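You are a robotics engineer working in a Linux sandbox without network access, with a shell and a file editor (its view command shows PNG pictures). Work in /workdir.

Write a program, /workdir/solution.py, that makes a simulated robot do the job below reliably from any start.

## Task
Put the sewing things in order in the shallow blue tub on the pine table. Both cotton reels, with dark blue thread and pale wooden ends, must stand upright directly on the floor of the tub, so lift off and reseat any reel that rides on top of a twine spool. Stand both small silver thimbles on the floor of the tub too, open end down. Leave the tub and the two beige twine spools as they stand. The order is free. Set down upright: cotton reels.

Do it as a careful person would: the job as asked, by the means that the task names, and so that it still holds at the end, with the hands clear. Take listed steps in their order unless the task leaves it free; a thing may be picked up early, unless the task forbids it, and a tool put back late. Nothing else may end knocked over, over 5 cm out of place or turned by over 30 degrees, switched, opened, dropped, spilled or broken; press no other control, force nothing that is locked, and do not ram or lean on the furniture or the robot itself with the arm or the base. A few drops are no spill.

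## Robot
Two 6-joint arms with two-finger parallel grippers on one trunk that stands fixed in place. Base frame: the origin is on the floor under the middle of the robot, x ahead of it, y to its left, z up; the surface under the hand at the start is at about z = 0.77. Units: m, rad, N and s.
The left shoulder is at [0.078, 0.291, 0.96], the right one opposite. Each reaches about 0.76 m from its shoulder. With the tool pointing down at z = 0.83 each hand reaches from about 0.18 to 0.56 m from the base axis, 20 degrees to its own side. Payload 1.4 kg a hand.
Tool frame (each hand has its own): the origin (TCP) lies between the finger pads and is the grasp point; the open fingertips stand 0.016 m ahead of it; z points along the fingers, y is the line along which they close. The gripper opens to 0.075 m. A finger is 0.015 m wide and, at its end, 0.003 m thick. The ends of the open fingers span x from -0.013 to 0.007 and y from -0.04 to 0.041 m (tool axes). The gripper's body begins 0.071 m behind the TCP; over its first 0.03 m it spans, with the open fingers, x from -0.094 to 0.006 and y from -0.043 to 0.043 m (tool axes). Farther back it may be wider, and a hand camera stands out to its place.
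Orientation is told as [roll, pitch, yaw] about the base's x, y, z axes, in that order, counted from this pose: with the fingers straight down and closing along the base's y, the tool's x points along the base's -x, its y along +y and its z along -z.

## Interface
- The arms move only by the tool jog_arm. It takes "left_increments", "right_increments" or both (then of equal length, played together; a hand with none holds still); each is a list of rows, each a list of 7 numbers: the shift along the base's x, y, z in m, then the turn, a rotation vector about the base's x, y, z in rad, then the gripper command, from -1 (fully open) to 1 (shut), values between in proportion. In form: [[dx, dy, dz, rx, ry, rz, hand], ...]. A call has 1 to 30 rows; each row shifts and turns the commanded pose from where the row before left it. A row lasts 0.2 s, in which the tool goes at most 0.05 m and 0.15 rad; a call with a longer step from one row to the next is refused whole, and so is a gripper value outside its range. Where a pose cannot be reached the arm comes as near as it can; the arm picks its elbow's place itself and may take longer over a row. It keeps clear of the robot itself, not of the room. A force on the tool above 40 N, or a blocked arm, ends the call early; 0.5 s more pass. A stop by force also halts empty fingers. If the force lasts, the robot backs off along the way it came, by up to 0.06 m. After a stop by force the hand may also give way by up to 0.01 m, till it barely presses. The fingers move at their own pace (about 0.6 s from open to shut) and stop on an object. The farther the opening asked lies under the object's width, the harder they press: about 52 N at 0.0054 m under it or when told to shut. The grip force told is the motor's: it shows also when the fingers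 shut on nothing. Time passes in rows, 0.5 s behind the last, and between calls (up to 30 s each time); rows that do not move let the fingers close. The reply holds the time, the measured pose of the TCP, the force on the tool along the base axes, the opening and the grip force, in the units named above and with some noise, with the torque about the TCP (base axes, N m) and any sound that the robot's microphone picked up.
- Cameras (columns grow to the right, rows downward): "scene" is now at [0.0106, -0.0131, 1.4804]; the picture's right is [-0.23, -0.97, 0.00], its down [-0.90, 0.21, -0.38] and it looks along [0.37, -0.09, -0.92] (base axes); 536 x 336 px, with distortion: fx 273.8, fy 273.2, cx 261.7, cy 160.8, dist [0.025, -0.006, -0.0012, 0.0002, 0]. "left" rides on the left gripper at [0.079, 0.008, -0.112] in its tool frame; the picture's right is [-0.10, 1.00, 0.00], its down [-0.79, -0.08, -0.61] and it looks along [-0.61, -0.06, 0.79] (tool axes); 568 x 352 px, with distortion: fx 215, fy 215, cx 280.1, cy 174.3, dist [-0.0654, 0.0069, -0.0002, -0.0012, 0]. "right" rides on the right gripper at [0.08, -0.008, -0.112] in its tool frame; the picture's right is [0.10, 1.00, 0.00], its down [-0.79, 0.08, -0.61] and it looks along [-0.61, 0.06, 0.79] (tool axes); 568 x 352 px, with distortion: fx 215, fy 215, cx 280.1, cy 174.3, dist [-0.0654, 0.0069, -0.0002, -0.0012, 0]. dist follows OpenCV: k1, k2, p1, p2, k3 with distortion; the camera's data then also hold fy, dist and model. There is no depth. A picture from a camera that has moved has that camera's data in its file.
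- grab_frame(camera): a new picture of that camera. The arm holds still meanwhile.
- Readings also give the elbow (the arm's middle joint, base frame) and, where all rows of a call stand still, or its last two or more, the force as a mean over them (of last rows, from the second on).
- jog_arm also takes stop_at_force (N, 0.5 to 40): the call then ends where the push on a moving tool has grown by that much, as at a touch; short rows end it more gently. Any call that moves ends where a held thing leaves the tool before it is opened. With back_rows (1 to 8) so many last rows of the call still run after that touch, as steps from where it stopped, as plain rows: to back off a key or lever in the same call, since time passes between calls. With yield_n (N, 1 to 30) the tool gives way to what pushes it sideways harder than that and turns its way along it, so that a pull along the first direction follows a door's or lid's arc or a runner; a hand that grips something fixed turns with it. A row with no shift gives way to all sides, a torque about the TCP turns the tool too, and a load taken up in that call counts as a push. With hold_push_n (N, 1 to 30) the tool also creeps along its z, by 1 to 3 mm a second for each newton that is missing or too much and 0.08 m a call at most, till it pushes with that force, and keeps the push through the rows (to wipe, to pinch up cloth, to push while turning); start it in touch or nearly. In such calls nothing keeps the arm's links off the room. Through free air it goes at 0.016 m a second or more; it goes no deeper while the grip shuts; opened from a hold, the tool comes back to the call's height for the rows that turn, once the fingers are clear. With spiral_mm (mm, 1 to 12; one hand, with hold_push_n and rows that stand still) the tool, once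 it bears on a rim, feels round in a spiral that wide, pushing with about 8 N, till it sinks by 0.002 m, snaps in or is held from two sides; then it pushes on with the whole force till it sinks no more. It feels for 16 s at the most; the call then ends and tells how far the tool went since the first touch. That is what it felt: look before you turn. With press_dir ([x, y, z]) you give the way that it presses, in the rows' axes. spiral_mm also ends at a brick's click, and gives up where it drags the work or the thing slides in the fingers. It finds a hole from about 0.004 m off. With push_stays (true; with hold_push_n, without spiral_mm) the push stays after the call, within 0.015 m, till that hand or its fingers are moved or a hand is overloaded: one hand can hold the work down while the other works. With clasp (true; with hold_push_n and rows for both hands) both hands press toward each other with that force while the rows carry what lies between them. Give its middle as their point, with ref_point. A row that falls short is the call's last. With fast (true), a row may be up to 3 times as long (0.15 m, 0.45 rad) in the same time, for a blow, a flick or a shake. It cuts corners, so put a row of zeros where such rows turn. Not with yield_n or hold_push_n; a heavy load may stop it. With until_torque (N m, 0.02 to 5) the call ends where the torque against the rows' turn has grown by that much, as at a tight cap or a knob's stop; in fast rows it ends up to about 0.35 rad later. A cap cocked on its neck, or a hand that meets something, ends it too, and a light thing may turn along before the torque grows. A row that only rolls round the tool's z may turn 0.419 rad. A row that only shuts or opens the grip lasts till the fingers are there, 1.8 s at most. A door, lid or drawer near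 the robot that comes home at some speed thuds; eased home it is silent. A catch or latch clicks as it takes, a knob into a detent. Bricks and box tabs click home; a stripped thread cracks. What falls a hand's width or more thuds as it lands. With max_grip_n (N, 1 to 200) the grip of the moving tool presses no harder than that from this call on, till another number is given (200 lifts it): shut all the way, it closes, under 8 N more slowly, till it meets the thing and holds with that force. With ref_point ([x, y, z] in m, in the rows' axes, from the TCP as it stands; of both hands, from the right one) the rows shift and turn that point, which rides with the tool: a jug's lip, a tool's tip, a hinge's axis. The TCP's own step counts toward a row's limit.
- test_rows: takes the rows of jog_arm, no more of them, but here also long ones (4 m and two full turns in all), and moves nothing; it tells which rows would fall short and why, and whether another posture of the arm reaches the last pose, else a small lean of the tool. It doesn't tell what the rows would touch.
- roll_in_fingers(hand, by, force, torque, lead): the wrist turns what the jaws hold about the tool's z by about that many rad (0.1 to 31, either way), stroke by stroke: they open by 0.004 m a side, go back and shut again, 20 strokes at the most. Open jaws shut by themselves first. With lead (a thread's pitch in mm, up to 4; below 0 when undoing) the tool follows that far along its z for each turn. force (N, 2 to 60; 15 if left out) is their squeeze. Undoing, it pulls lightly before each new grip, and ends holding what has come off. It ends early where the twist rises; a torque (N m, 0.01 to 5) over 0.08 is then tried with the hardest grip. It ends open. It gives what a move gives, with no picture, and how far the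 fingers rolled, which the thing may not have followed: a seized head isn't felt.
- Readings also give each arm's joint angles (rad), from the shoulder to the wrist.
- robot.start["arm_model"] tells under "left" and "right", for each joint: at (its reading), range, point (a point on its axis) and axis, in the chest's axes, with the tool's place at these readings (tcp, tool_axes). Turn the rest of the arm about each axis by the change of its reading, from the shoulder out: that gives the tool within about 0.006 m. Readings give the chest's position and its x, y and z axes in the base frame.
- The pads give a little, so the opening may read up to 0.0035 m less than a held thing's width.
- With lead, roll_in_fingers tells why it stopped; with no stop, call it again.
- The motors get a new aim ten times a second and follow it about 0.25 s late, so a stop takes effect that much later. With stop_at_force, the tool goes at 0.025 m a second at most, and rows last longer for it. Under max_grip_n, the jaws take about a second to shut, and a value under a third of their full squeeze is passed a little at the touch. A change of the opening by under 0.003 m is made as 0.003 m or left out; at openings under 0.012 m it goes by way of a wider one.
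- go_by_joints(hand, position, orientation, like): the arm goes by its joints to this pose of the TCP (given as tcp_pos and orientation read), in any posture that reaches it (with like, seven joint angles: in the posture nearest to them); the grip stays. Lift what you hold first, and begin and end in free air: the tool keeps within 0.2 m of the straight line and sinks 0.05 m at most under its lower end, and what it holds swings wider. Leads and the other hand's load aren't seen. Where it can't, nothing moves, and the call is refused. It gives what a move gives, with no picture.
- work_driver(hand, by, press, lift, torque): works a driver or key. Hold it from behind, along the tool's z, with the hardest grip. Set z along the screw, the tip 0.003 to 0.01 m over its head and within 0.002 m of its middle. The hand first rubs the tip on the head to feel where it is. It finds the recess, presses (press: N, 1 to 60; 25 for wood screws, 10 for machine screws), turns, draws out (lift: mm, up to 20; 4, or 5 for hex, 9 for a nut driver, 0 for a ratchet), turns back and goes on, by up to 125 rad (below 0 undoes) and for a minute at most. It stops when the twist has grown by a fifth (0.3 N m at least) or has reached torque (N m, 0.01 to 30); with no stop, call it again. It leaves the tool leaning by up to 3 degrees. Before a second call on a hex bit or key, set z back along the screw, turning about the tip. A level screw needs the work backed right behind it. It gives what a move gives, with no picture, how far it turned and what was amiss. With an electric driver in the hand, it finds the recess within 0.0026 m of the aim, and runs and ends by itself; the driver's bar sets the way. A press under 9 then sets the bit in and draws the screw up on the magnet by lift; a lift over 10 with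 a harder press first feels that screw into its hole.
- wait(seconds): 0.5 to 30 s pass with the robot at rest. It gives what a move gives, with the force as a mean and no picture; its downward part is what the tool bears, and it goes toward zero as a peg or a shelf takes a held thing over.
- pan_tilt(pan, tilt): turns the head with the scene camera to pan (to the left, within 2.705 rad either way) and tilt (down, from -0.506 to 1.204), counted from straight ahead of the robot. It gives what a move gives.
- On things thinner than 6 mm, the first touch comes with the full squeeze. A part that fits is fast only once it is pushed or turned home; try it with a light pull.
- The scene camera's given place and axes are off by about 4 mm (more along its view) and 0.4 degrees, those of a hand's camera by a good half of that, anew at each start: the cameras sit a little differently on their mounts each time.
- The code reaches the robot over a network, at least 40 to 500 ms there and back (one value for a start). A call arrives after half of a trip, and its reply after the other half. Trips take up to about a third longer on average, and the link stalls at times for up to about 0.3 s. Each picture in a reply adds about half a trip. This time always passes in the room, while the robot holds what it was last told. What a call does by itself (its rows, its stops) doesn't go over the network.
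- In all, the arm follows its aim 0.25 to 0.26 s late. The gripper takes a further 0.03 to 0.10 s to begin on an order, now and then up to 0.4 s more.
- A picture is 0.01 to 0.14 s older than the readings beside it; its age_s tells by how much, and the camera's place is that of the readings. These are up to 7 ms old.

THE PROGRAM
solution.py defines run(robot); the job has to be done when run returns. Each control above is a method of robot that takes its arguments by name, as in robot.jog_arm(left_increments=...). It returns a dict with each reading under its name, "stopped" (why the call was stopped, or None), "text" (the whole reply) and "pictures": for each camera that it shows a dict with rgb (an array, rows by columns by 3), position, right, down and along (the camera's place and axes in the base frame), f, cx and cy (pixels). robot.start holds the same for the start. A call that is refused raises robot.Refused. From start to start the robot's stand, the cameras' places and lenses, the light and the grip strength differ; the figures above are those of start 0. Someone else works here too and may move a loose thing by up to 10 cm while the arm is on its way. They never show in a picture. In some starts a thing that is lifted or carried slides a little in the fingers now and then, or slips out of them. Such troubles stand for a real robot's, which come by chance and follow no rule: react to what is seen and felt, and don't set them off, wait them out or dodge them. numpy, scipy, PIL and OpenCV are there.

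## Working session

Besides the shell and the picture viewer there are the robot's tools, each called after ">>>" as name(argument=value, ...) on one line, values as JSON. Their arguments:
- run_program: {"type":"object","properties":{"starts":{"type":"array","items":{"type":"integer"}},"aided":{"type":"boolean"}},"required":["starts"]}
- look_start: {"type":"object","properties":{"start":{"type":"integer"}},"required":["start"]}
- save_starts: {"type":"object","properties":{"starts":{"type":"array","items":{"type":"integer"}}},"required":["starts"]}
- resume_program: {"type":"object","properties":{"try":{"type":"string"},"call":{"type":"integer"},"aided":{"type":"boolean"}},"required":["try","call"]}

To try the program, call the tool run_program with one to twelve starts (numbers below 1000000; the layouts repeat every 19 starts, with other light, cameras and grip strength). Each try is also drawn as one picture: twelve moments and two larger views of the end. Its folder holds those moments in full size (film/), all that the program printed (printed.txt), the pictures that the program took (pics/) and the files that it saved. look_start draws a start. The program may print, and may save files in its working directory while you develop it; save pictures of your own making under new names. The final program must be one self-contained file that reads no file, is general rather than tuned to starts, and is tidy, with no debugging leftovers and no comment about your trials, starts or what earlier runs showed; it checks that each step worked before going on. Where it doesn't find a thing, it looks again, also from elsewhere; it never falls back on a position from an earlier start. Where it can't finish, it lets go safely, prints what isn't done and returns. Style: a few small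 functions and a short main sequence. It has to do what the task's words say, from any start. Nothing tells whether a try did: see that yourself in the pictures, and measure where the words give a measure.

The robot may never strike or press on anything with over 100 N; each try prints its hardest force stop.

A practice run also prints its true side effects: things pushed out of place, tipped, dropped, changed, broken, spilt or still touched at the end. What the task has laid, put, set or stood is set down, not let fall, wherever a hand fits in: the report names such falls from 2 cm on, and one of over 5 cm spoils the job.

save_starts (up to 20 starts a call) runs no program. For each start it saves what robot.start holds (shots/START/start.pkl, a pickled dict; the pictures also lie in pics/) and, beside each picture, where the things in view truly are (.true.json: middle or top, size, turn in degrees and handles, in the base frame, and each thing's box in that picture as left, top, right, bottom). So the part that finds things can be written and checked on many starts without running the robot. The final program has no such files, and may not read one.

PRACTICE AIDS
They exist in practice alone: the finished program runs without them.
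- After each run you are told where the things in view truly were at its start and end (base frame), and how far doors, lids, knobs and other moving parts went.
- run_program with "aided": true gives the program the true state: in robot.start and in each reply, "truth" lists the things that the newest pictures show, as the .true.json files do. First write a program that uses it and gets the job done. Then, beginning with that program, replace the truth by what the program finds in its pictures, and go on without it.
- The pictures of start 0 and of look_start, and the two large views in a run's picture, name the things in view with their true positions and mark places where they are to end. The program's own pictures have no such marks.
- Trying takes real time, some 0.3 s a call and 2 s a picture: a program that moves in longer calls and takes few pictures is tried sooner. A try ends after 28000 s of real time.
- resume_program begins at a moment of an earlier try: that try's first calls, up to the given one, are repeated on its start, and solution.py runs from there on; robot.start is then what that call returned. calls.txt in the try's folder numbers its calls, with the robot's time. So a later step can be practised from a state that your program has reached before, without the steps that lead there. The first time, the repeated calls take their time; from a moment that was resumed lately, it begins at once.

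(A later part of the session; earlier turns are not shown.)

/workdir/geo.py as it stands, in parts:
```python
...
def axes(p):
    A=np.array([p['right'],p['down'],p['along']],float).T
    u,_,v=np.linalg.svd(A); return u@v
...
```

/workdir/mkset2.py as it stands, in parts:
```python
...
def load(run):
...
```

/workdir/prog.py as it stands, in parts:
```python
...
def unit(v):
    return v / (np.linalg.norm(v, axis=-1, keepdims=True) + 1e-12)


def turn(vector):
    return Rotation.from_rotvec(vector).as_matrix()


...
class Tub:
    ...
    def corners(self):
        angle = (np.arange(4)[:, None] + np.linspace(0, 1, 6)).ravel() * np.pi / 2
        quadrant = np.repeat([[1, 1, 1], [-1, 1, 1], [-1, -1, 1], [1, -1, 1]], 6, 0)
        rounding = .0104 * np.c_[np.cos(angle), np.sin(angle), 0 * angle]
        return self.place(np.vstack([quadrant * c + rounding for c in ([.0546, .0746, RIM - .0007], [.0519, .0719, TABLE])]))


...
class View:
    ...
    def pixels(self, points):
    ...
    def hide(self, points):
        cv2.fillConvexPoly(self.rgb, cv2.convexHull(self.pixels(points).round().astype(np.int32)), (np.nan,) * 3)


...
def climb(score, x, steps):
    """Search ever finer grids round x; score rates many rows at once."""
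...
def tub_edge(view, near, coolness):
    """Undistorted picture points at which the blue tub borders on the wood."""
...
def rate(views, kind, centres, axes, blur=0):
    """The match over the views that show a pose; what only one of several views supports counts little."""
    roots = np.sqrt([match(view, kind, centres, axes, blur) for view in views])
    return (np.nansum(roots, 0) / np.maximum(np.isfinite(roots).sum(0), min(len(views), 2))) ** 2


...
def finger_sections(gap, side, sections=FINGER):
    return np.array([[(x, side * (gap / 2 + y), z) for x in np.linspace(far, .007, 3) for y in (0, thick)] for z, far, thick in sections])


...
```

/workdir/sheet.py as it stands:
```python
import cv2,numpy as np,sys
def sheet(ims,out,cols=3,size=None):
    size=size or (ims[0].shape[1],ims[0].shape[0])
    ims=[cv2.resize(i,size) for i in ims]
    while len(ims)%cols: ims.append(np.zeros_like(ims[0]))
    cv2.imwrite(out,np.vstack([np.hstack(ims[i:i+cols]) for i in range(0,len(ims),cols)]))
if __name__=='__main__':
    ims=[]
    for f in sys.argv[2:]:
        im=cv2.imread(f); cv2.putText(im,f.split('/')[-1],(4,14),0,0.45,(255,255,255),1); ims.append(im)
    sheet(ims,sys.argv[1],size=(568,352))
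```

```bash
cd /workdir; cat > showfit.py <<'E'
import pickle,numpy as np,sys,cv2
import prog as P
from sheet import sheet
ims=[]
def looks(run):
    L=pickle.load(open(run+'/log.pkl','rb')); call=0; out={}
    for n,kw,r in L:
        if n not in('note','start'): call+=1
        if n=='grab_frame': pic=r['pictures'][kw['camera']]
        if n=='note' and kw['name']=='look': out[call]=(pic,r,kw['args'])
    return out
if __name__=='__main__':
  for a in sys.argv[1:]:
    if a.startswith('runs'): F=looks(a); continue
    pic,r,(arm,t)=F[int(a)]; v=P.View(pic); v.eye,v.axes=r['eye'],r['axes']; tub=P.Tub([*t['mid'][:2],np.arctan2(t['rot'][1,0],t['rot'][0,0])])
    for side in (1,-1):
        sec=arm['pos']+P.finger_sections(arm['gap'],side)@arm['rot'].T
        for pair in zip(sec,sec[1:]): v.hide(np.vstack(pair))
    e=P.tub_edge(v,tub.mid,.05); im=cv2.resize(pic['rgb'][:,:,::-1],None,fx=1.4,fy=1.4)
    c=tub.corners()
    for ringpts in (c[:24],c[24:]):
        q=np.vstack([np.linspace(p,n,12) for p,n in zip(ringpts,np.roll(ringpts,-1,0))]); cv2.polylines(im,[np.int32((v.pixels(q)*1.4+.2)*8)],True,(0,255,0),1,cv2.LINE_AA,3)
    for u in v.pixels(v.eye+np.c_[e,np.ones(len(e))]@v.axes.T) if len(e) else []: cv2.circle(im,tuple(np.int32(u*1.4+.7)),1,(0,0,255),-1)
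    cv2.putText(im,a,(4,14),0,0.5,(255,255,255),1); ims.append(im)
  sheet(ims,'view/a.png',cols=2)
E
python story.py runs/011_start19 50 85 j | grep "look\|grip"| cut -c1-170; python showfit.py runs/011_start19 85 90 95 runs/011_start18 150 157 162
```

```text
56   look True (8,8,-5) [ 4.9  0.8 -3.2] true tcp (425,87,925)
58   look True (6,9,-5) [ 5.6  0.6 -3.3] true tcp (398,51,926)
61   look True (5,-6,-3) [-3.1 -0.6 -0.3] true tcp (404,23,928)
63   look True (3,-6,-3) [-2.7  0.  -0.2] true tcp (427,-6,927)
65   look True (2,-7,-3) [-2.7 -0.1  0. ] true tcp (340,-117,893)
67   look True (2,-6,-3) [-2.8 -0.1 -0.1] true tcp (344,-131,893)
69   look True (2,-5,-3) [-2.6  0.1 -0.1] true tcp (354,-140,885)
72   look True (4,3,-5) [ 4.8  0.9 -3.6] true tcp (378,216,884)
74   look True (2,5,-6) [ 4.7  1.5 -3.3] true tcp (370,212,891)
76   look True (0,7,-4) [ 4.7  2.4 -3.5] true tcp (368,200,884)
78   look True (2,0,-3) [ 4.8  2.2 -3.5] true tcp (480,213,883)
80   look True (1,1,-5) [ 4.9  2.3 -3.4] true tcp (472,210,887)
82   look True (0,3,-6) [ 5.   2.3 -3.2] true tcp (471,199,883)
82 grip 1.3s reel up 0.24 (0,-1,0) ('left', 'h-45 l14', np.float64(0.0784))
85   look True (9,11,2) [ 5.9  1.5 -3.4] true tcp (379,-110,845)
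```

View /workdir/view/a.png

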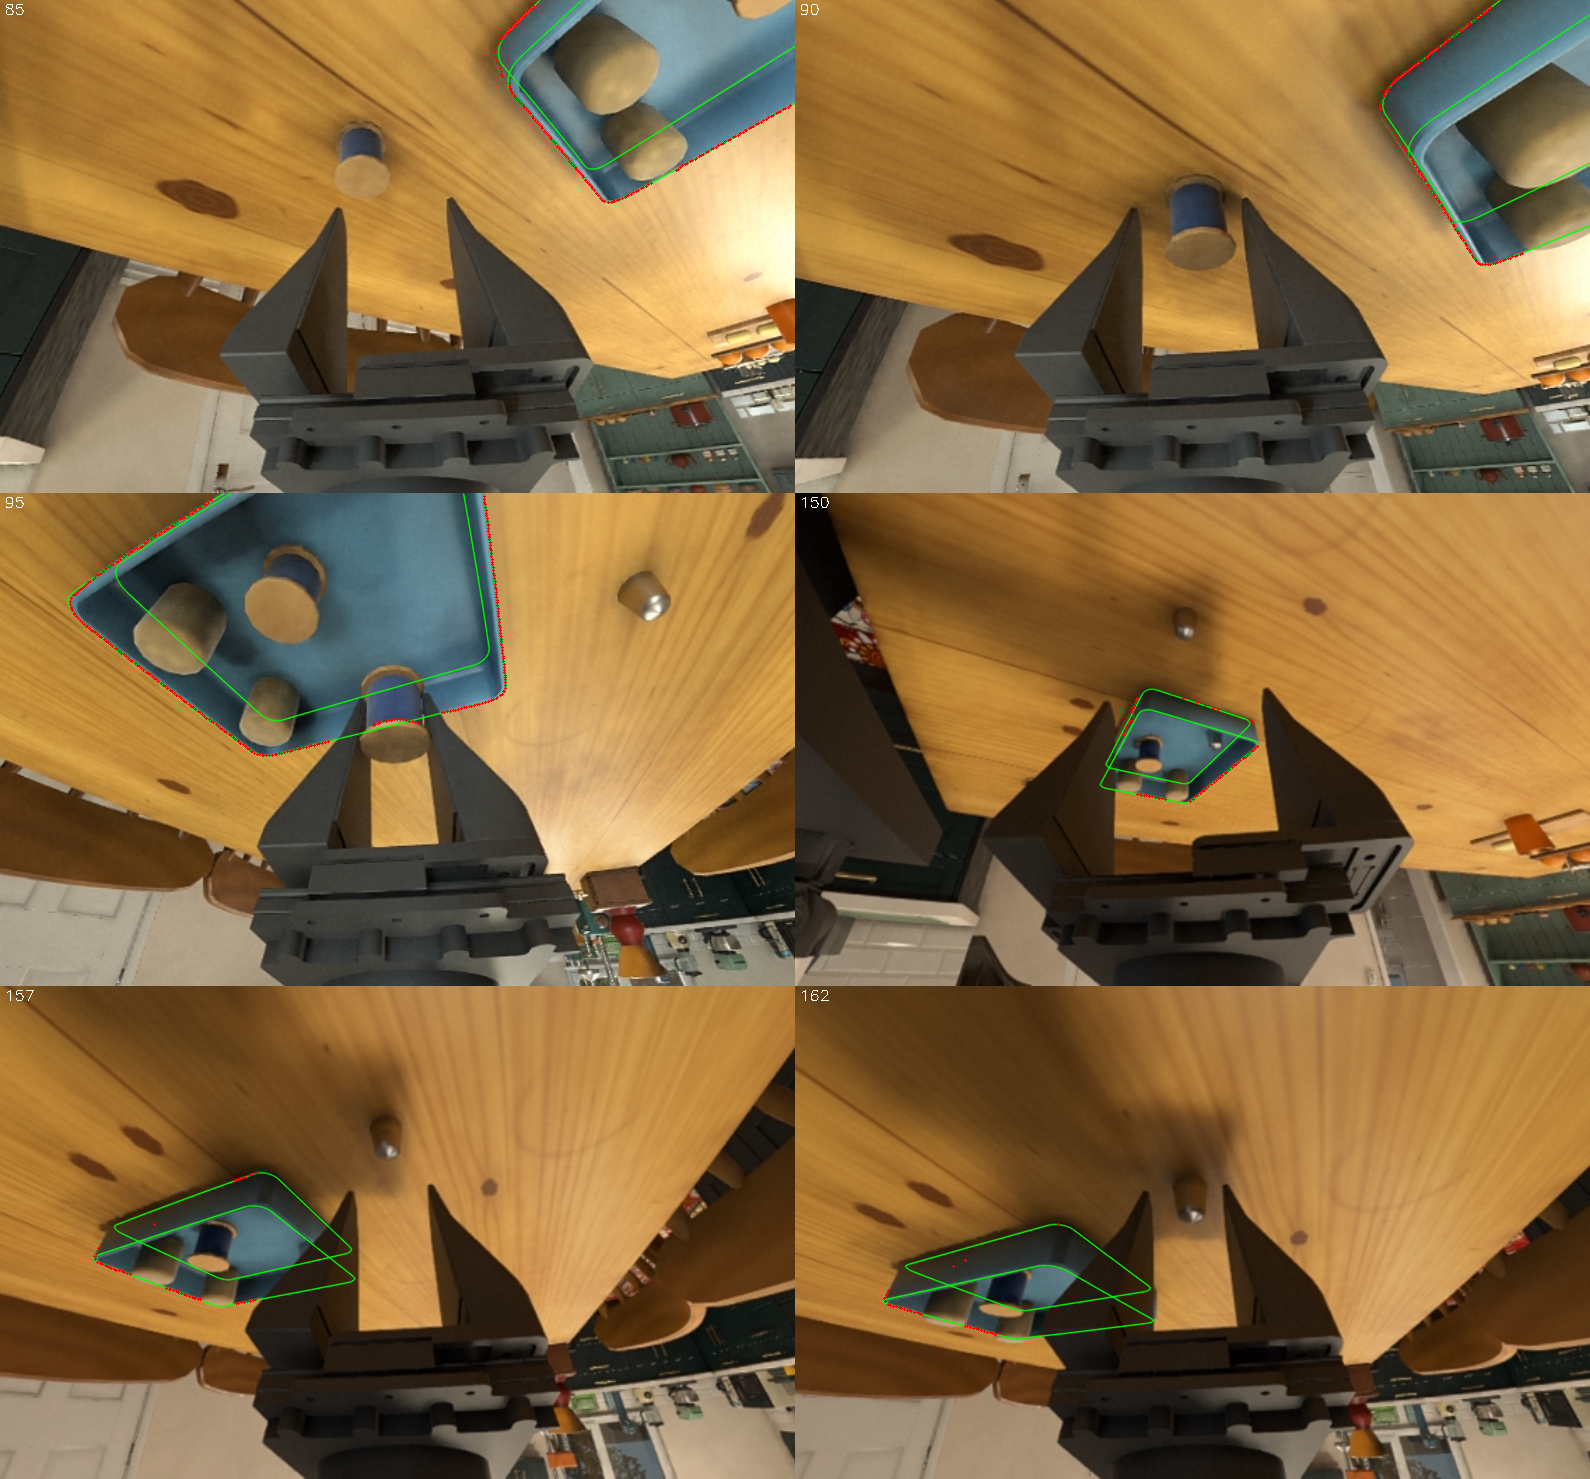

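```bash
cd /workdir; cat > t21.py <<'E'
import pickle,numpy as np,sys,glob
rows=[]
for run in sorted(glob.glob('runs/01[01]_*')):
    L=pickle.load(open(run+'/log.pkl','rb')); over={'left':[],'right':[]}; pend=None; call=0; looks=[]
    for n,kw,r in L:
        if n not in('note','start'): call+=1
        if n=='grab_frame':
            T=[t for t in r['truth'] if 'centre' in t]
            for t in r['truth']:
                if 'tub' in t['name']: top=np.array(t.get('top') or t['centre'])*[1,1,0]
        if n=='jog_arm': last=r
        if n!='note': continue
        nm=kw['name'];A=kw['args']
        if nm=='locate_tub': off=r['mid']-top; over={'left':[],'right':[]}
        if nm=='look':
            looks.append(A[0])
            if len(over[A[0]['side']])<2: over[A[0]['side']].append(A[0]['error'])
        if nm=='pick_up': pend=dict(load=r,look=looks[-1],elb=last[looks[-1]['side']+'_joint angles'][3],call=call)
        if nm=='check_hold' and pend:
            a=A[0]; h=min((x for x in T if x['name']==r['kind']),key=lambda x:np.linalg.norm(np.array(x['centre'])-a['pos']),default=None)
            if h:
                e=np.array(h['centre'])+off-(a['pos']+a['rot']@pend['load']['centre']); et=e@a['rot']
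                o=np.mean(over[a['side']],0); p=pend['look']
                rows.append((r['kind'][0],a['side'][0],*(p['pos']-top)[:2],pend['elb'],o[2],p['error'][2],a['error'][2],e[2],p['error'][2]-e[2],et[0],et[1],run[5:],pend['call']))
            pend=None
rows.sort(key=lambda r:(r[0],r[1],round(r[3],1),r[4]))
for r in rows: print('%s %s (%.2f,%.2f) elb %.1f | over %.0f pick %.0f hover %.0f | dz %.0f implied %.0f | tool x %.0f y %.0f'%(*r[:5],*[x*1e3 for x in r[5:12]]),*r[12:])
E
python t21.py
```

```text
c l (-0.08,-0.16) elb 1.0 | over -0 pick -0 hover -1 | dz 3 implied -3 | tool x 4 y 0 011_start21 92
c l (-0.08,-0.17) elb 1.0 | over -4 pick -2 hover -5 | dz 6 implied -8 | tool x 10 y -1 010_start10 93
c l (-0.08,-0.16) elb 1.1 | over -6 pick -9 hover -10 | dz 5 implied -14 | tool x 6 y -0 011_start16 91
c l (-0.09,-0.16) elb 1.1 | over -5 pick 4 hover -5 | dz 11 implied -7 | tool x 8 y -0 010_start0 91
c l (-0.15,-0.18) elb 1.1 | over -6 pick -2 hover -11 | dz 13 implied -14 | tool x 9 y 0 011_start18 231
c l (-0.09,-0.17) elb 1.1 | over -5 pick 3 hover -5 | dz 10 implied -7 | tool x 8 y 0 011_start19 91
c l (-0.09,-0.16) elb 1.2 | over -2 pick -3 hover -2 | dz 3 implied -6 | tool x 3 y -0 011_start20 91
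c l (-0.08,-0.16) elb 1.2 | over -3 pick -0 hover -5 | dz 7 implied -8 | tool x 7 y 0 011_start24 88
c l (-0.09,-0.16) elb 1.2 | over -4 pick 1 hover -4 | dz 10 implied -9 | tool x 7 y 0 010_start12 91
c l (-0.03,-0.05) elb 1.1 | over -5 pick -7 hover -5 | dz -0 implied -7 | tool x -0 y 0 011_start22 29
c l (-0.04,-0.06) elb 1.2 | over 1 pick -0 hover 0 | dz -0 implied 0 | tool x 0 y -0 011_start23 41
c l (-0.04,-0.05) elb 1.3 | over -2 pick -4 hover -3 | dz 1 implied -4 | tool x -0 y 1 011_start20 41
c l (-0.04,-0.05) elb 1.3 | over -1 pick -2 hover -1 | dz 1 implied -2 | tool x 0 y -0 010_start7 41
c l (-0.04,-0.05) elb 1.4 | over -4 pick -5 hover -5 | dz 0 implied -6 | tool x -0 y 1 011_start19 41
c l (-0.11,-0.08) elb 1.5 | over -1 pick -2 hover -0 | dz 0 implied -2 | tool x 1 y -0 011_start23 126
c l (-0.04,-0.04) elb 1.1 | over -4 pick -7 hover -5 | dz 0 implied -7 | tool x 0 y 1 011_start17 81
c l (-0.04,-0.05) elb 1.1 | over -7 pick -9 hover -7 | dz 0 implied -9 | tool x -1 y -0 011_start18 41
c l (-0.03,-0.05) elb 1.1 | over -6 pick -8 hover -7 | dz 1 implied -9 | tool x 1 y 0 011_start16 41
c l (-0.04,-0.05) elb 1.3 | over -3 pick -4 hover -3 | dz 1 implied -5 | tool x -0 y 1 011_start24 39
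c l (-0.03,-0.04) elb 1.3 | over -3 pick -4 hover -3 | dz 0 implied -5 | tool x -1 y 0 010_start13 39
c l (-0.03,-0.05) elb 1.3 | over -3 pick -2 hover -1 | dz 0 implied -2 | tool x -0 y 0 011_start15 41
c l (-0.04,-0.05) elb 1.4 | over -3 pick -2 hover -2 | dz 1 implied -3 | tool x -0 y -2 011_start26 41
c l (-0.04,-0.05) elb 1.4 | over -3 pick -5 hover -4 | dz 1 implied -5 | tool x -0 y 1 010_start12 41
c l (-0.03,-0.05) elb 1.4 | over -4 pick -5 hover -5 | dz 1 implied -7 | tool x 1 y 0 010_start0 41
c r (-0.08,-0.15) elb 2.0 | over 0 pick -1 hover -1 | dz -1 implied -0 | tool x 1 y 1 010_start13 88
c r (-0.08,-0.16) elb 2.1 | over -2 pick -2 hover -1 | dz -1 implied -1 | tool x -0 y 1 011_start15 93
c r (-0.08,-0.16) elb 2.1 | over -2 pick -2 hover -2 | dz -2 implied 0 | tool x 0 y 1 011_start26 93
c r (-0.09,-0.16) elb 2.1 | over -1 pick 0 hover -1 | dz -1 implied 1 | tool x 0 y 2 010_start7 92
c r (-0.08,-0.16) elb 2.2 | over -4 pick -5 hover -5 | dz -1 implied -3 | tool x -1 y 1 011_start25 94
c r (-0.08,-0.16) elb 2.2 | over -6 pick -5 hover -6 | dz -1 implied -4 | tool x -1 y 0 011_start22 66
c r (-0.08,-0.16) elb 2.2 | over 1 pick -0 hover 1 | dz -4 implied 3 | tool x -3 y 1 011_start17 132
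c r (-0.03,-0.06) elb 1.4 | over 2 pick 2 hover 2 | dz -1 implied 2 | tool x -2 y -0 010_start10 42
c r (-0.04,-0.05) elb 1.4 | over -2 pick -1 hover -2 | dz -0 implied -1 | tool x -1 y 1 010_start14 42
c r (-0.01,-0.12) elb 1.7 | over -2 pick -0 hover -1 | dz -1 implied 1 | tool x -0 y 1 010_start14 128
c r (-0.03,-0.05) elb 1.4 | over -4 pick -4 hover -4 | dz -0 implied -3 | tool x -0 y 0 011_start25 42
c r (-0.03,-0.05) elb 1.4 | over 1 pick 1 hover 1 | dz -0 implied 1 | tool x -1 y 1 011_start21 42
t l (-0.03,0.14) elb 1.6 | over -4 pick -3 hover -3 | dz -2 implied -1 | tool x -3 y 0 010_start10 161
t l (0.04,0.16) elb 1.1 | over -2 pick -1 hover -2 | dz -1 implied -0 | tool x -2 y 0 011_start25 138
t l (0.04,0.17) elb 1.3 | over -1 pick 1 hover 0 | dz -3 implied 3 | tool x -2 y 1 011_start21 137
t l (0.03,0.16) elb 1.3 | over -3 pick -2 hover -1 | dz -2 implied 0 | tool x -1 y 1 010_start14 172
t l (0.05,0.16) elb 1.4 | over -7 pick -5 hover -6 | dz -1 implied -5 | tool x -2 y -0 011_start16 136
t l (0.03,0.16) elb 1.5 | over -1 pick -1 hover -1 | dz -2 implied 0 | tool x -2 y -1 011_start26 137
t l (0.04,0.16) elb 1.5 | over -1 pick -1 hover -1 | dz -1 implied 0 | tool x -3 y -0 011_start15 137
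t l (0.03,0.16) elb 1.5 | over -1 pick 1 hover -0 | dz -0 implied 1 | tool x -2 y 1 010_start7 136
t l (0.04,0.16) elb 1.6 | over -6 pick -4 hover -5 | dz 0 implied -4 | tool x -2 y 0 011_start22 178
t l (0.03,0.16) elb 1.6 | over -7 pick -5 hover -6 | dz -0 implied -5 | tool x -2 y -1 011_start18 123
t l (0.03,0.16) elb 1.6 | over -4 pick -3 hover -3 | dz -1 implied -2 | tool x -2 y -0 010_start12 136
t l (0.04,0.16) elb 1.6 | over -5 pick -5 hover -4 | dz -1 implied -3 | tool x -1 y -0 010_start0 136
t l (0.03,0.16) elb 1.7 | over -0 pick 2 hover 1 | dz -0 implied 2 | tool x -3 y -0 011_start23 170
t l (0.04,0.16) elb 1.7 | over -5 pick -5 hover -5 | dz -0 implied -5 | tool x -2 y -1 011_start19 135
t l (0.04,0.17) elb 1.7 | over -4 pick -4 hover -4 | dz -1 implied -3 | tool x -3 y 0 011_start17 176
t l (0.04,0.17) elb 1.8 | over -3 pick -2 hover -2 | dz -1 implied -1 | tool x -3 y -0 010_start13 132
t l (0.04,0.16) elb 1.8 | over -3 pick -2 hover -2 | dz -1 implied -1 | tool x -2 y 0 011_start24 133
t l (-0.06,0.17) elb 1.8 | over -6 pick -4 hover -5 | dz -0 implied -4 | tool x -2 y -1 011_start16 175
t l (0.03,0.21) elb 1.9 | over -2 pick 1 hover -1 | dz -0 implied 1 | tool x -1 y 1 011_start20 203
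t l (-0.06,0.17) elb 2.0 | over -0 pick 1 hover -0 | dz -0 implied 1 | tool x -2 y 0 011_start21 175
t l (-0.07,0.17) elb 2.0 | over -1 pick 1 hover -1 | dz -2 implied 2 | tool x 0 y 1 011_start26 175
t l (-0.06,0.17) elb 2.0 | over -2 pick -1 hover -2 | dz -0 implied -1 | tool x -2 y -0 011_start25 176
t l (-0.07,0.17) elb 2.0 | over -3 pick -0 hover -1 | dz 0 implied -1 | tool x -1 y 0 010_start14 211
t l (-0.07,0.16) elb 2.0 | over -1 pick 0 hover -0 | dz -1 implied 1 | tool x -3 y 1 010_start7 174
t l (-0.06,0.16) elb 2.0 | over -1 pick 1 hover -1 | dz 0 implied 1 | tool x -1 y 0 011_start15 176
t l (-0.07,0.17) elb 2.0 | over -4 pick -3 hover -4 | dz -2 implied -2 | tool x -2 y 1 011_start17 214
t l (-0.06,0.16) elb 2.1 | over -4 pick -3 hover -3 | dz -1 implied -2 | tool x -0 y 0 010_start10 199
t l (-0.07,0.16) elb 2.1 | over -4 pick -2 hover -4 | dz -0 implied -2 | tool x -1 y -1 010_start12 174
t l (-0.07,0.16) elb 2.2 | over -0 pick 1 hover 1 | dz -2 implied 3 | tool x -2 y -0 011_start23 208
t l (-0.07,0.16) elb 2.2 | over -5 pick -4 hover -5 | dz 1 implied -5 | tool x -1 y -1 010_start0 175
t l (-0.07,0.16) elb 2.2 | over -5 pick -4 hover -4 | dz -0 implied -4 | tool x 0 y -1 011_start19 173
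t l (-0.07,0.16) elb 2.2 | over -6 pick -7 hover -7 | dz 0 implied -7 | tool x -7 y -1 011_start18 163
t l (-0.07,0.17) elb 2.2 | over -3 pick -1 hover -2 | dz -3 implied 2 | tool x -2 y 0 010_start13 170
t l (-0.06,0.17) elb 2.3 | over -3 pick -3 hover -3 | dz -0 implied -2 | tool x -4 y -0 011_start24 171
t l (-0.07,0.16) elb 2.3 | over -2 pick -1 hover -1 | dz -2 implied 1 | tool x -4 y 1 011_start20 165
t r (-0.07,0.16) elb 1.2 | over -6 pick -9 hover -7 | dz 4 implied -12 | tool x 3 y -0 011_start22 291
```

```bash
cd /workdir; cat > t22.py <<'E'
import pickle,numpy as np,sys,glob,copy
import prog as P
np.set_printoptions(suppress=True,precision=1,linewidth=200)
K={k.name:k for k in(P.REEL,P.THIMBLE,P.SPOOL)}
def mkview(pic,r,arm,t):
    v=P.View(pic); v.eye,v.axes=r['eye'],r['axes']; v.tub=P.Tub([*t['mid'][:2],np.arctan2(t['rot'][1,0],t['rot'][0,0])])
    for side in (1,-1):
        sec=arm['pos']+P.finger_sections(arm['gap'],side)@arm['rot'].T
        for pair in zip(sec,sec[1:]): v.hide(np.vstack(pair))
    return v
def picks(pattern):
  for run in sorted(glob.glob(pattern)):
    L=pickle.load(open(run+'/log.pkl','rb')); pend=None; call=0; looks=[]
    for n,kw,r in L:
        if n not in('note','start'): call+=1
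        if n=='grab_frame':
            pic=r['pictures'][kw['camera']]; T=[t for t in r['truth'] if 'centre' in t]
            for t in r['truth']:
                if 'tub' in t['name']: top=np.array(t.get('top') or t['centre'])*[1,1,0]
        if n!='note': continue
        nm=kw['name'];A=kw['args']
        if nm=='locate_tub': off=r['mid']-top
        if nm=='look': looks.append((pic,r,*A))
        if nm=='refine': seen=r
        if nm=='pick_up': pend=dict(load=r,looks=looks[-3:],seen=seen,call=call,run=run)
        if nm=='check_hold' and pend:
            a=A[0]; h=min((x for x in T if x['name']==r['kind']),key=lambda x:np.linalg.norm(np.array(x['centre'])-a['pos']),default=None)
            if h: yield dict(pend,true=(np.array(h['centre'])+off-a['pos'])@a['rot'],hover=looks[-1],tilt=h.get('tilt',0))
            pend=None
if __name__=='__main__':
  D=list(picks('runs/01[01]_*')); pickle.dump(D,open('picks.pkl','wb'))
  res={'c':[],'t':[]}
  for d in D:
    k=K[d['seen']['kind']]; V=[mkview(*l) for l in d['looks']]; arm=d['looks'][-1][2]; c=d['seen']['centre']; e0=(d['load']['centre']-d['true'])
    def solve(V,c,axis):
        s=P.unit(c-V[-1].eye); B=np.array([P.unit(np.cross(s,P.UP)),P.unit(np.cross(s,np.cross(s,P.UP))),s*5])
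        x,_=P.climb(lambda x:P.rate(V,k,c+x@B,axis),np.zeros(3),(.001,.0004,.00015)); return x@B
    eB=e0+solve(V[-1:],c,P.UP)@arm['rot']
    W=[]
    for v,l in zip(V,d['looks']):
        a=l[2]; R=P.turn(arm['error'][3:])@P.turn(-a['error'][3:]); w=copy.copy(v); w.eye=a['pos']-a['error'][:3]+arm['error'][:3]+R@(v.eye-a['pos']); w.axes=R@v.axes; W.append(w)
    eC=e0+solve(W,c,P.UP)@arm['rot']
    h=d['hover']; a=h[2]; eD=e0+solve([mkview(*h)],a['pos']+a['rot']@d['load']['centre'],a['rot']@d['load']['axis'])@a['rot']
    res[k.name[0]].append(np.r_[e0[::2],eB[::2],eC[::2],eD[::2]]*1e3)
  for k,r in res.items():
    r=np.array(r); print(k,'median',np.median(r,0),'std',r.std(0)); print(r[np.argsort(-np.abs(r).max(1))[:12]])
E
python t22.py
```

```text
c median [-0.1  0.4 -0.9  1.6 -0.1  0.8 -2.5  2.9] std [3.4 5.7 1.4 2.  0.9 1.4 4.  5.2]
[[ -9.4  18.7  -1.6   2.9  -0.2   1.2  -4.5   7.9]
 [ -9.9  14.4  -0.4   0.3  -0.3   0.3  -2.    2.5]
 [ -8.3  14.1  -2.1   2.7   1.3  -0.9  -7.4   9.5]
 [ -7.2  13.1  -0.8   2.9   1.5  -0.1  -4.4   6.2]
 [ -8.4  12.5  -1.8   1.    0.7  -1.3  -3.    2.9]
 [  0.    0.6  -2.    3.7  -1.2   2.4   9.1 -11.3]
 [ -6.6  11.2  -1.9   3.2   0.2   1.   -5.4   8.7]
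 [  0.5  -0.6  -0.1  -0.1   1.6  -1.7   8.5 -10.5]
 [ -5.9  10.3  -0.9   1.6  -0.9   2.5  -4.5   7.6]
 [  0.3   0.7   0.7   0.1   0.5   1.1  -6.4   9.2]
 [ -0.2   1.1   0.1   0.7   0.2   0.4  -5.9   9.1]
 [  0.2   0.3   1.3  -1.4   0.6  -0.3  -6.3   8.3]]
t median [ 1.9 -1.4 -0.5  1.7  0.3  1.2 -1.4  2. ] std [ 1.5  1.6  2.   2.8  1.   1.7  5.8 10.4]
[[  2.3  -3.5   2.5  -3.7   0.4  -0.9  11.1 -25.2]
 [  1.3  -1.7  -0.5   1.5  -1.6   2.3   9.7 -23.6]
 [  3.6  -1.2  -1.2   7.    0.1   4.3  12.3 -23. ]
 [  1.4  -0.5   1.4  -0.5   1.2  -0.6  10.4 -22.1]
 [  1.4  -0.5   0.3   1.5   1.3  -0.4  -9.4  18. ]
 [ -0.1  -0.1  -1.3   1.8  -0.8   0.9 -15.2  17.5]
 [  1.5  -1.2  -0.6   1.6  -0.4   1.1  -9.6  16.7]
 [  1.9  -0.5   0.6   2.2  -0.4   1.6  -8.7  12.6]
 [  2.4  -0.3  -1.5   6.7  -1.8   6.8 -10.   10.8]
 [  7.1  -2.5   8.7  -6.8   1.2   2.4   4.2  -4. ]
 [  3.3  -2.9  -2.6   6.1   0.2   1.7   4.8  -8.2]
 [  1.6  -0.8  -0.7   2.2  -1.7   3.    2.3  -8.2]]
```

```bash
cd /workdir; python story.py runs/011_start22 | grep -v "refine\|hold\|held\|spots" | cut -c1-200; python story.py runs/011_start17 | grep  "++++\|grip" | cut -c1-200;  python story.py runs/011_start17 30 46 j | cut -c1-200
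```

```text
4 == ROUND tub off (3,-1,0)
13 find 3.9s ++++ reel up 0.26 (-1,0,0) | spoo up 0.24 (1,1,0)
19 find 0.7s +++ reel up 0.27 (-1,-1,0)
19 grip 0.8s reel up 0.26 (-1,0,0) ('left', 'h-35 l14', np.float64(0.0782))
29 goal ('(478,28,774)', 'h-15 l14', np.float64(0.0787))
33    TRUTH [('cotton r', '(475,21,828)', 1)]
35    TRUTH [('cotton r', '(478,26,816)', 1)]
42    TRUTH [('cotton r', '(478,30,790)', 0)]
42 == ROUND tub off (3,-1,0)
51 find 3.7s ++++ reel up 0.39 (0,1,0) | spoo up 0.20 (1,1,0) | spoo up 0.16 (1,0,0)
57 find 0.7s +++ reel up 0.26 (0,-2,0)
57 grip 0.7s reel up 0.26 (0,-2,0) ('right', 'h15 l14', np.float64(0.078))
66 goal ('(422,-10,774)', 'h5 l14', np.float64(0.0779))
70    TRUTH [('cotton r', '(427,-14,825)', 1)]
72    TRUTH [('cotton r', '(425,-10,812)', 0)]
79    TRUTH [('cotton r', '(423,-10,790)', 0)]
79 == ROUND tub off (3,-1,0)
88 find 3.5s ++++ reel up 0.38 (0,0,0) | reel up 0.29 (0,1,0) | spoo up 0.22 (1,1,0) | spoo up 0.20 (0,0,0)
91 == ROUND tub off (3,-1,0)
100 find 3.4s ++++ reel up 0.39 (0,1,0) | reel up 0.30 (0,1,0) | spoo up 0.25 (1,1,0) | spoo up 0.17 (0,0,0)
103 == ROUND tub off (3,-1,0)
112 find 3.7s ++++ reel up 0.40 (0,0,0) | reel up 0.30 (0,1,0) | spoo up 0.20 (1,0,0) | spoo up 0.19 (0,0,0)
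118 find 1.3s +++ 
124 find 1.1s +++ 
131 find 0.9s +++ 
137 find 1.1s +++ 
143 find 1.1s +++ 
150 find 1.2s +++ 
156 find 1.4s +++ thim up 0.13 FALSE(489,-64,785)
163 find 1.2s +++ reel up 0.39 (0,0,0) | spoo up 0.36 (0,1,0) | reel up 0.31 (-1,0,0) | spoo up 0.30 (0,0,0)
169 find 1.3s +++ thim up 0.34 (-1,0,0) | thim up 0.33 (-1,1,0)
169 grip 0.7s thim up 0.34 (-1,0,0) ('left', 'h-15 l14', np.float64(0.0795))
178 goal ('(422,40,774)', 'h5 l14', np.float64(0.0788))
182    TRUTH [('thimble', '(429,44,821)', 1)]
184    TRUTH [('thimble', '(424,40,807)', 1)]
191    TRUTH [('thimble', '(424,40,785)', 0)]
191 == ROUND tub off (3,-1,0)
200 find 3.4s ++++ reel up 0.40 (0,1,0) | reel up 0.30 (0,0,0) | spoo up 0.22 (1,1,0) | spoo up 0.20 (1,0,0) | thim up 0.18 (0,-1,0)
203 == ROUND tub off (3,-1,0)
212 find 3.4s ++++ reel up 0.40 (0,0,0) | reel up 0.31 (0,1,0) | spoo up 0.20 (1,0,0) | spoo up 0.19 (1,0,0) | thim up 0.18 (-1,-1,0)
215 == ROUND tub off (3,-1,0)
224 find 3.5s ++++ reel up 0.38 (0,1,0) | reel up 0.32 (0,1,0) | spoo up 0.22 (0,1,0) | thim up 0.20 (-1,-1,0) | spoo up 0.15 (1,0,0)
230 find 1.3s +++ 
236 find 1.1s +++ 
243 find 1.0s +++ 
249 find 1.2s +++ 
255 find 1.2s +++ 
262 find 1.1s +++ 
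268 find 1.5s +++ thim up 0.14 FALSE(490,-64,785)
275 find 1.3s +++ reel up 0.39 (0,0,0) | spoo up 0.36 (0,0,0) | spoo up 0.31 (0,1,0) | reel up 0.30 (-1,0,0) | thim up 0.23 (-1,0,0)
281 find 1.4s +++ thim up 0.33 (0,0,0)
281 grip 1.3s thim up 0.33 (0,0,0) ('right', 'h35 l30', np.float64(0.0761))
291 goal ('(478,-10,774)', 'h85 l29', np.float64(0.0775))
296    TRUTH [('thimble', '(475,-7,830)', 1)]
298    TRUTH [('thimble', '(478,-15,811)', 2)]
305    TRUTH [('thimble', '(476,-17,785)', 0)]
305 == ROUND tub off (3,-1,0)
314 find 3.7s ++++ reel up 0.38 (0,0,0) | reel up 0.31 (0,1,0) | thim up 0.24 (-1,-1,0) | spoo up 0.22 (0,1,0) | thim up 0.19 (0,-1,0) | spoo up 0.17 (1,0,0)
13 find 4.1s ++++ spoo up 0.32 (1,0,0) | reel up 0.25 (1,-1,0)
32 grip 1.1s reel up 0.25 (1,-1,0) ('left', 'h-45 l14', np.float64(0.0779))
53 find 3.6s ++++ spoo up 0.35 (0,0,0) | reel up 0.26 (1,0,0)
72 grip 1.0s reel up 0.26 (1,0,0) ('left', 'h-45 l14', np.float64(0.0784))
103 find 3.3s ++++ spoo up 0.35 (1,0,0) | reel up 0.29 (0,-1,0) | spoo up 0.25 (1,-1,0)
122 grip 1.1s reel up 0.26 (0,-3,0) ('right', 'h14 l19', np.float64(0.0788))
154 find 3.4s ++++ spoo up 0.34 (1,0,0) | reel up 0.34 (1,0,0) | reel up 0.31 (1,0,0) | spoo up 0.25 (1,0,0)
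167 grip 0.6s thim up 0.28 (-1,0,0) ('left', 'h-5 l20', np.float64(0.0796))
198 find 3.7s ++++ spoo up 0.35 (1,0,0) | reel up 0.34 (1,0,0) | reel up 0.33 (0,0,0) | spoo up 0.27 (1,0,0) | thim up 0.19 (-1,0,0)
205 grip 0.8s thim up 0.28 (-1,1,0) ('left', 'h-5 l14', np.float64(0.0788))
236 find 3.8s ++++ spoo up 0.35 (1,0,0) | reel up 0.34 (1,0,0) | reel up 0.32 (1,0,0) | spoo up 0.25 (1,0,0) | thim up 0.18 (0,0,0)
248 find 3.4s ++++ reel up 0.34 (1,0,0) | spoo up 0.34 (1,0,0) | reel up 0.31 (1,0,0) | spoo up 0.25 (1,0,0) | thim up 0.19 (-1,0,0) | thim up 0.10 (1,-1,0)
30   look True (1,10,-2) [ 2.2  1.5 -0.7] true tcp (474,161,889)
31   jog l 74.5 (474,142,887) [-0.051 -0.283  0.321] elb 1.401 gap 0.075 
32   look True (-1,13,-1) [ 2.1  1.5 -0.6] true tcp (473,147,886)
32 find 0.7s +++ thim up 0.28 (-1,0,0)
32 grip 1.1s reel up 0.25 (1,-1,0) ('left', 'h-45 l14', np.float64(0.0779))
33   jog l 80.9 (422,-64,887) [-0.005 -0.318 -0.766] elb 0.876 gap 0.049 
34   jog l 82.4 (422,-64,878) [-0.003 -0.31  -0.768] elb 0.895 gap 0.049 
35   look True (5,17,-6) [ 2.9  0.6 -0.9] true tcp (426,-55,872)
35   refine fit reel up 0.31 (0,-1,0)
36   jog l 85.3 (408,-68,852) [-0.028 -0.285 -0.769] elb 0.993 gap 0.049 
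37   look True (5,18,-7) [ 3.1  0.3 -0.8] true tcp (412,-58,845)
37   refine fit reel up 0.32 (0,0,0)
38   jog l 87.9 (409,-70,851) [-0.036 -0.302 -0.763] elb 1.019 gap 0.049 
39   jog l 89.5 (412,-71,848) [-0.037 -0.314 -0.759] elb 1.031 gap 0.049 
40   look True (4,16,-7) [ 3.1  0.2 -0.8] true tcp (415,-63,841)
40   refine fit reel up 0.34 (0,-1,0)
41   jog l 92.3 (411,-70,889) [-0.037 -0.305 -0.761] elb 0.878 gap 0.049 
42   jog l 96.7 (277,343,992) [-0.057  0.008  0.014] elb 1.792 gap 0.075 
44 == ROUND tub off (1,8,0)
44 spots ['(360,-167)', '(393,151)', '(495,151)']
45   jog l 103.0 (426,29,932) [-0.019 -0.318 -1.066] elb 1.18 gap 0.075 
46   look True (4,15,-4) [ 2.3  0.7 -0.5] true tcp (429,36,928)
```

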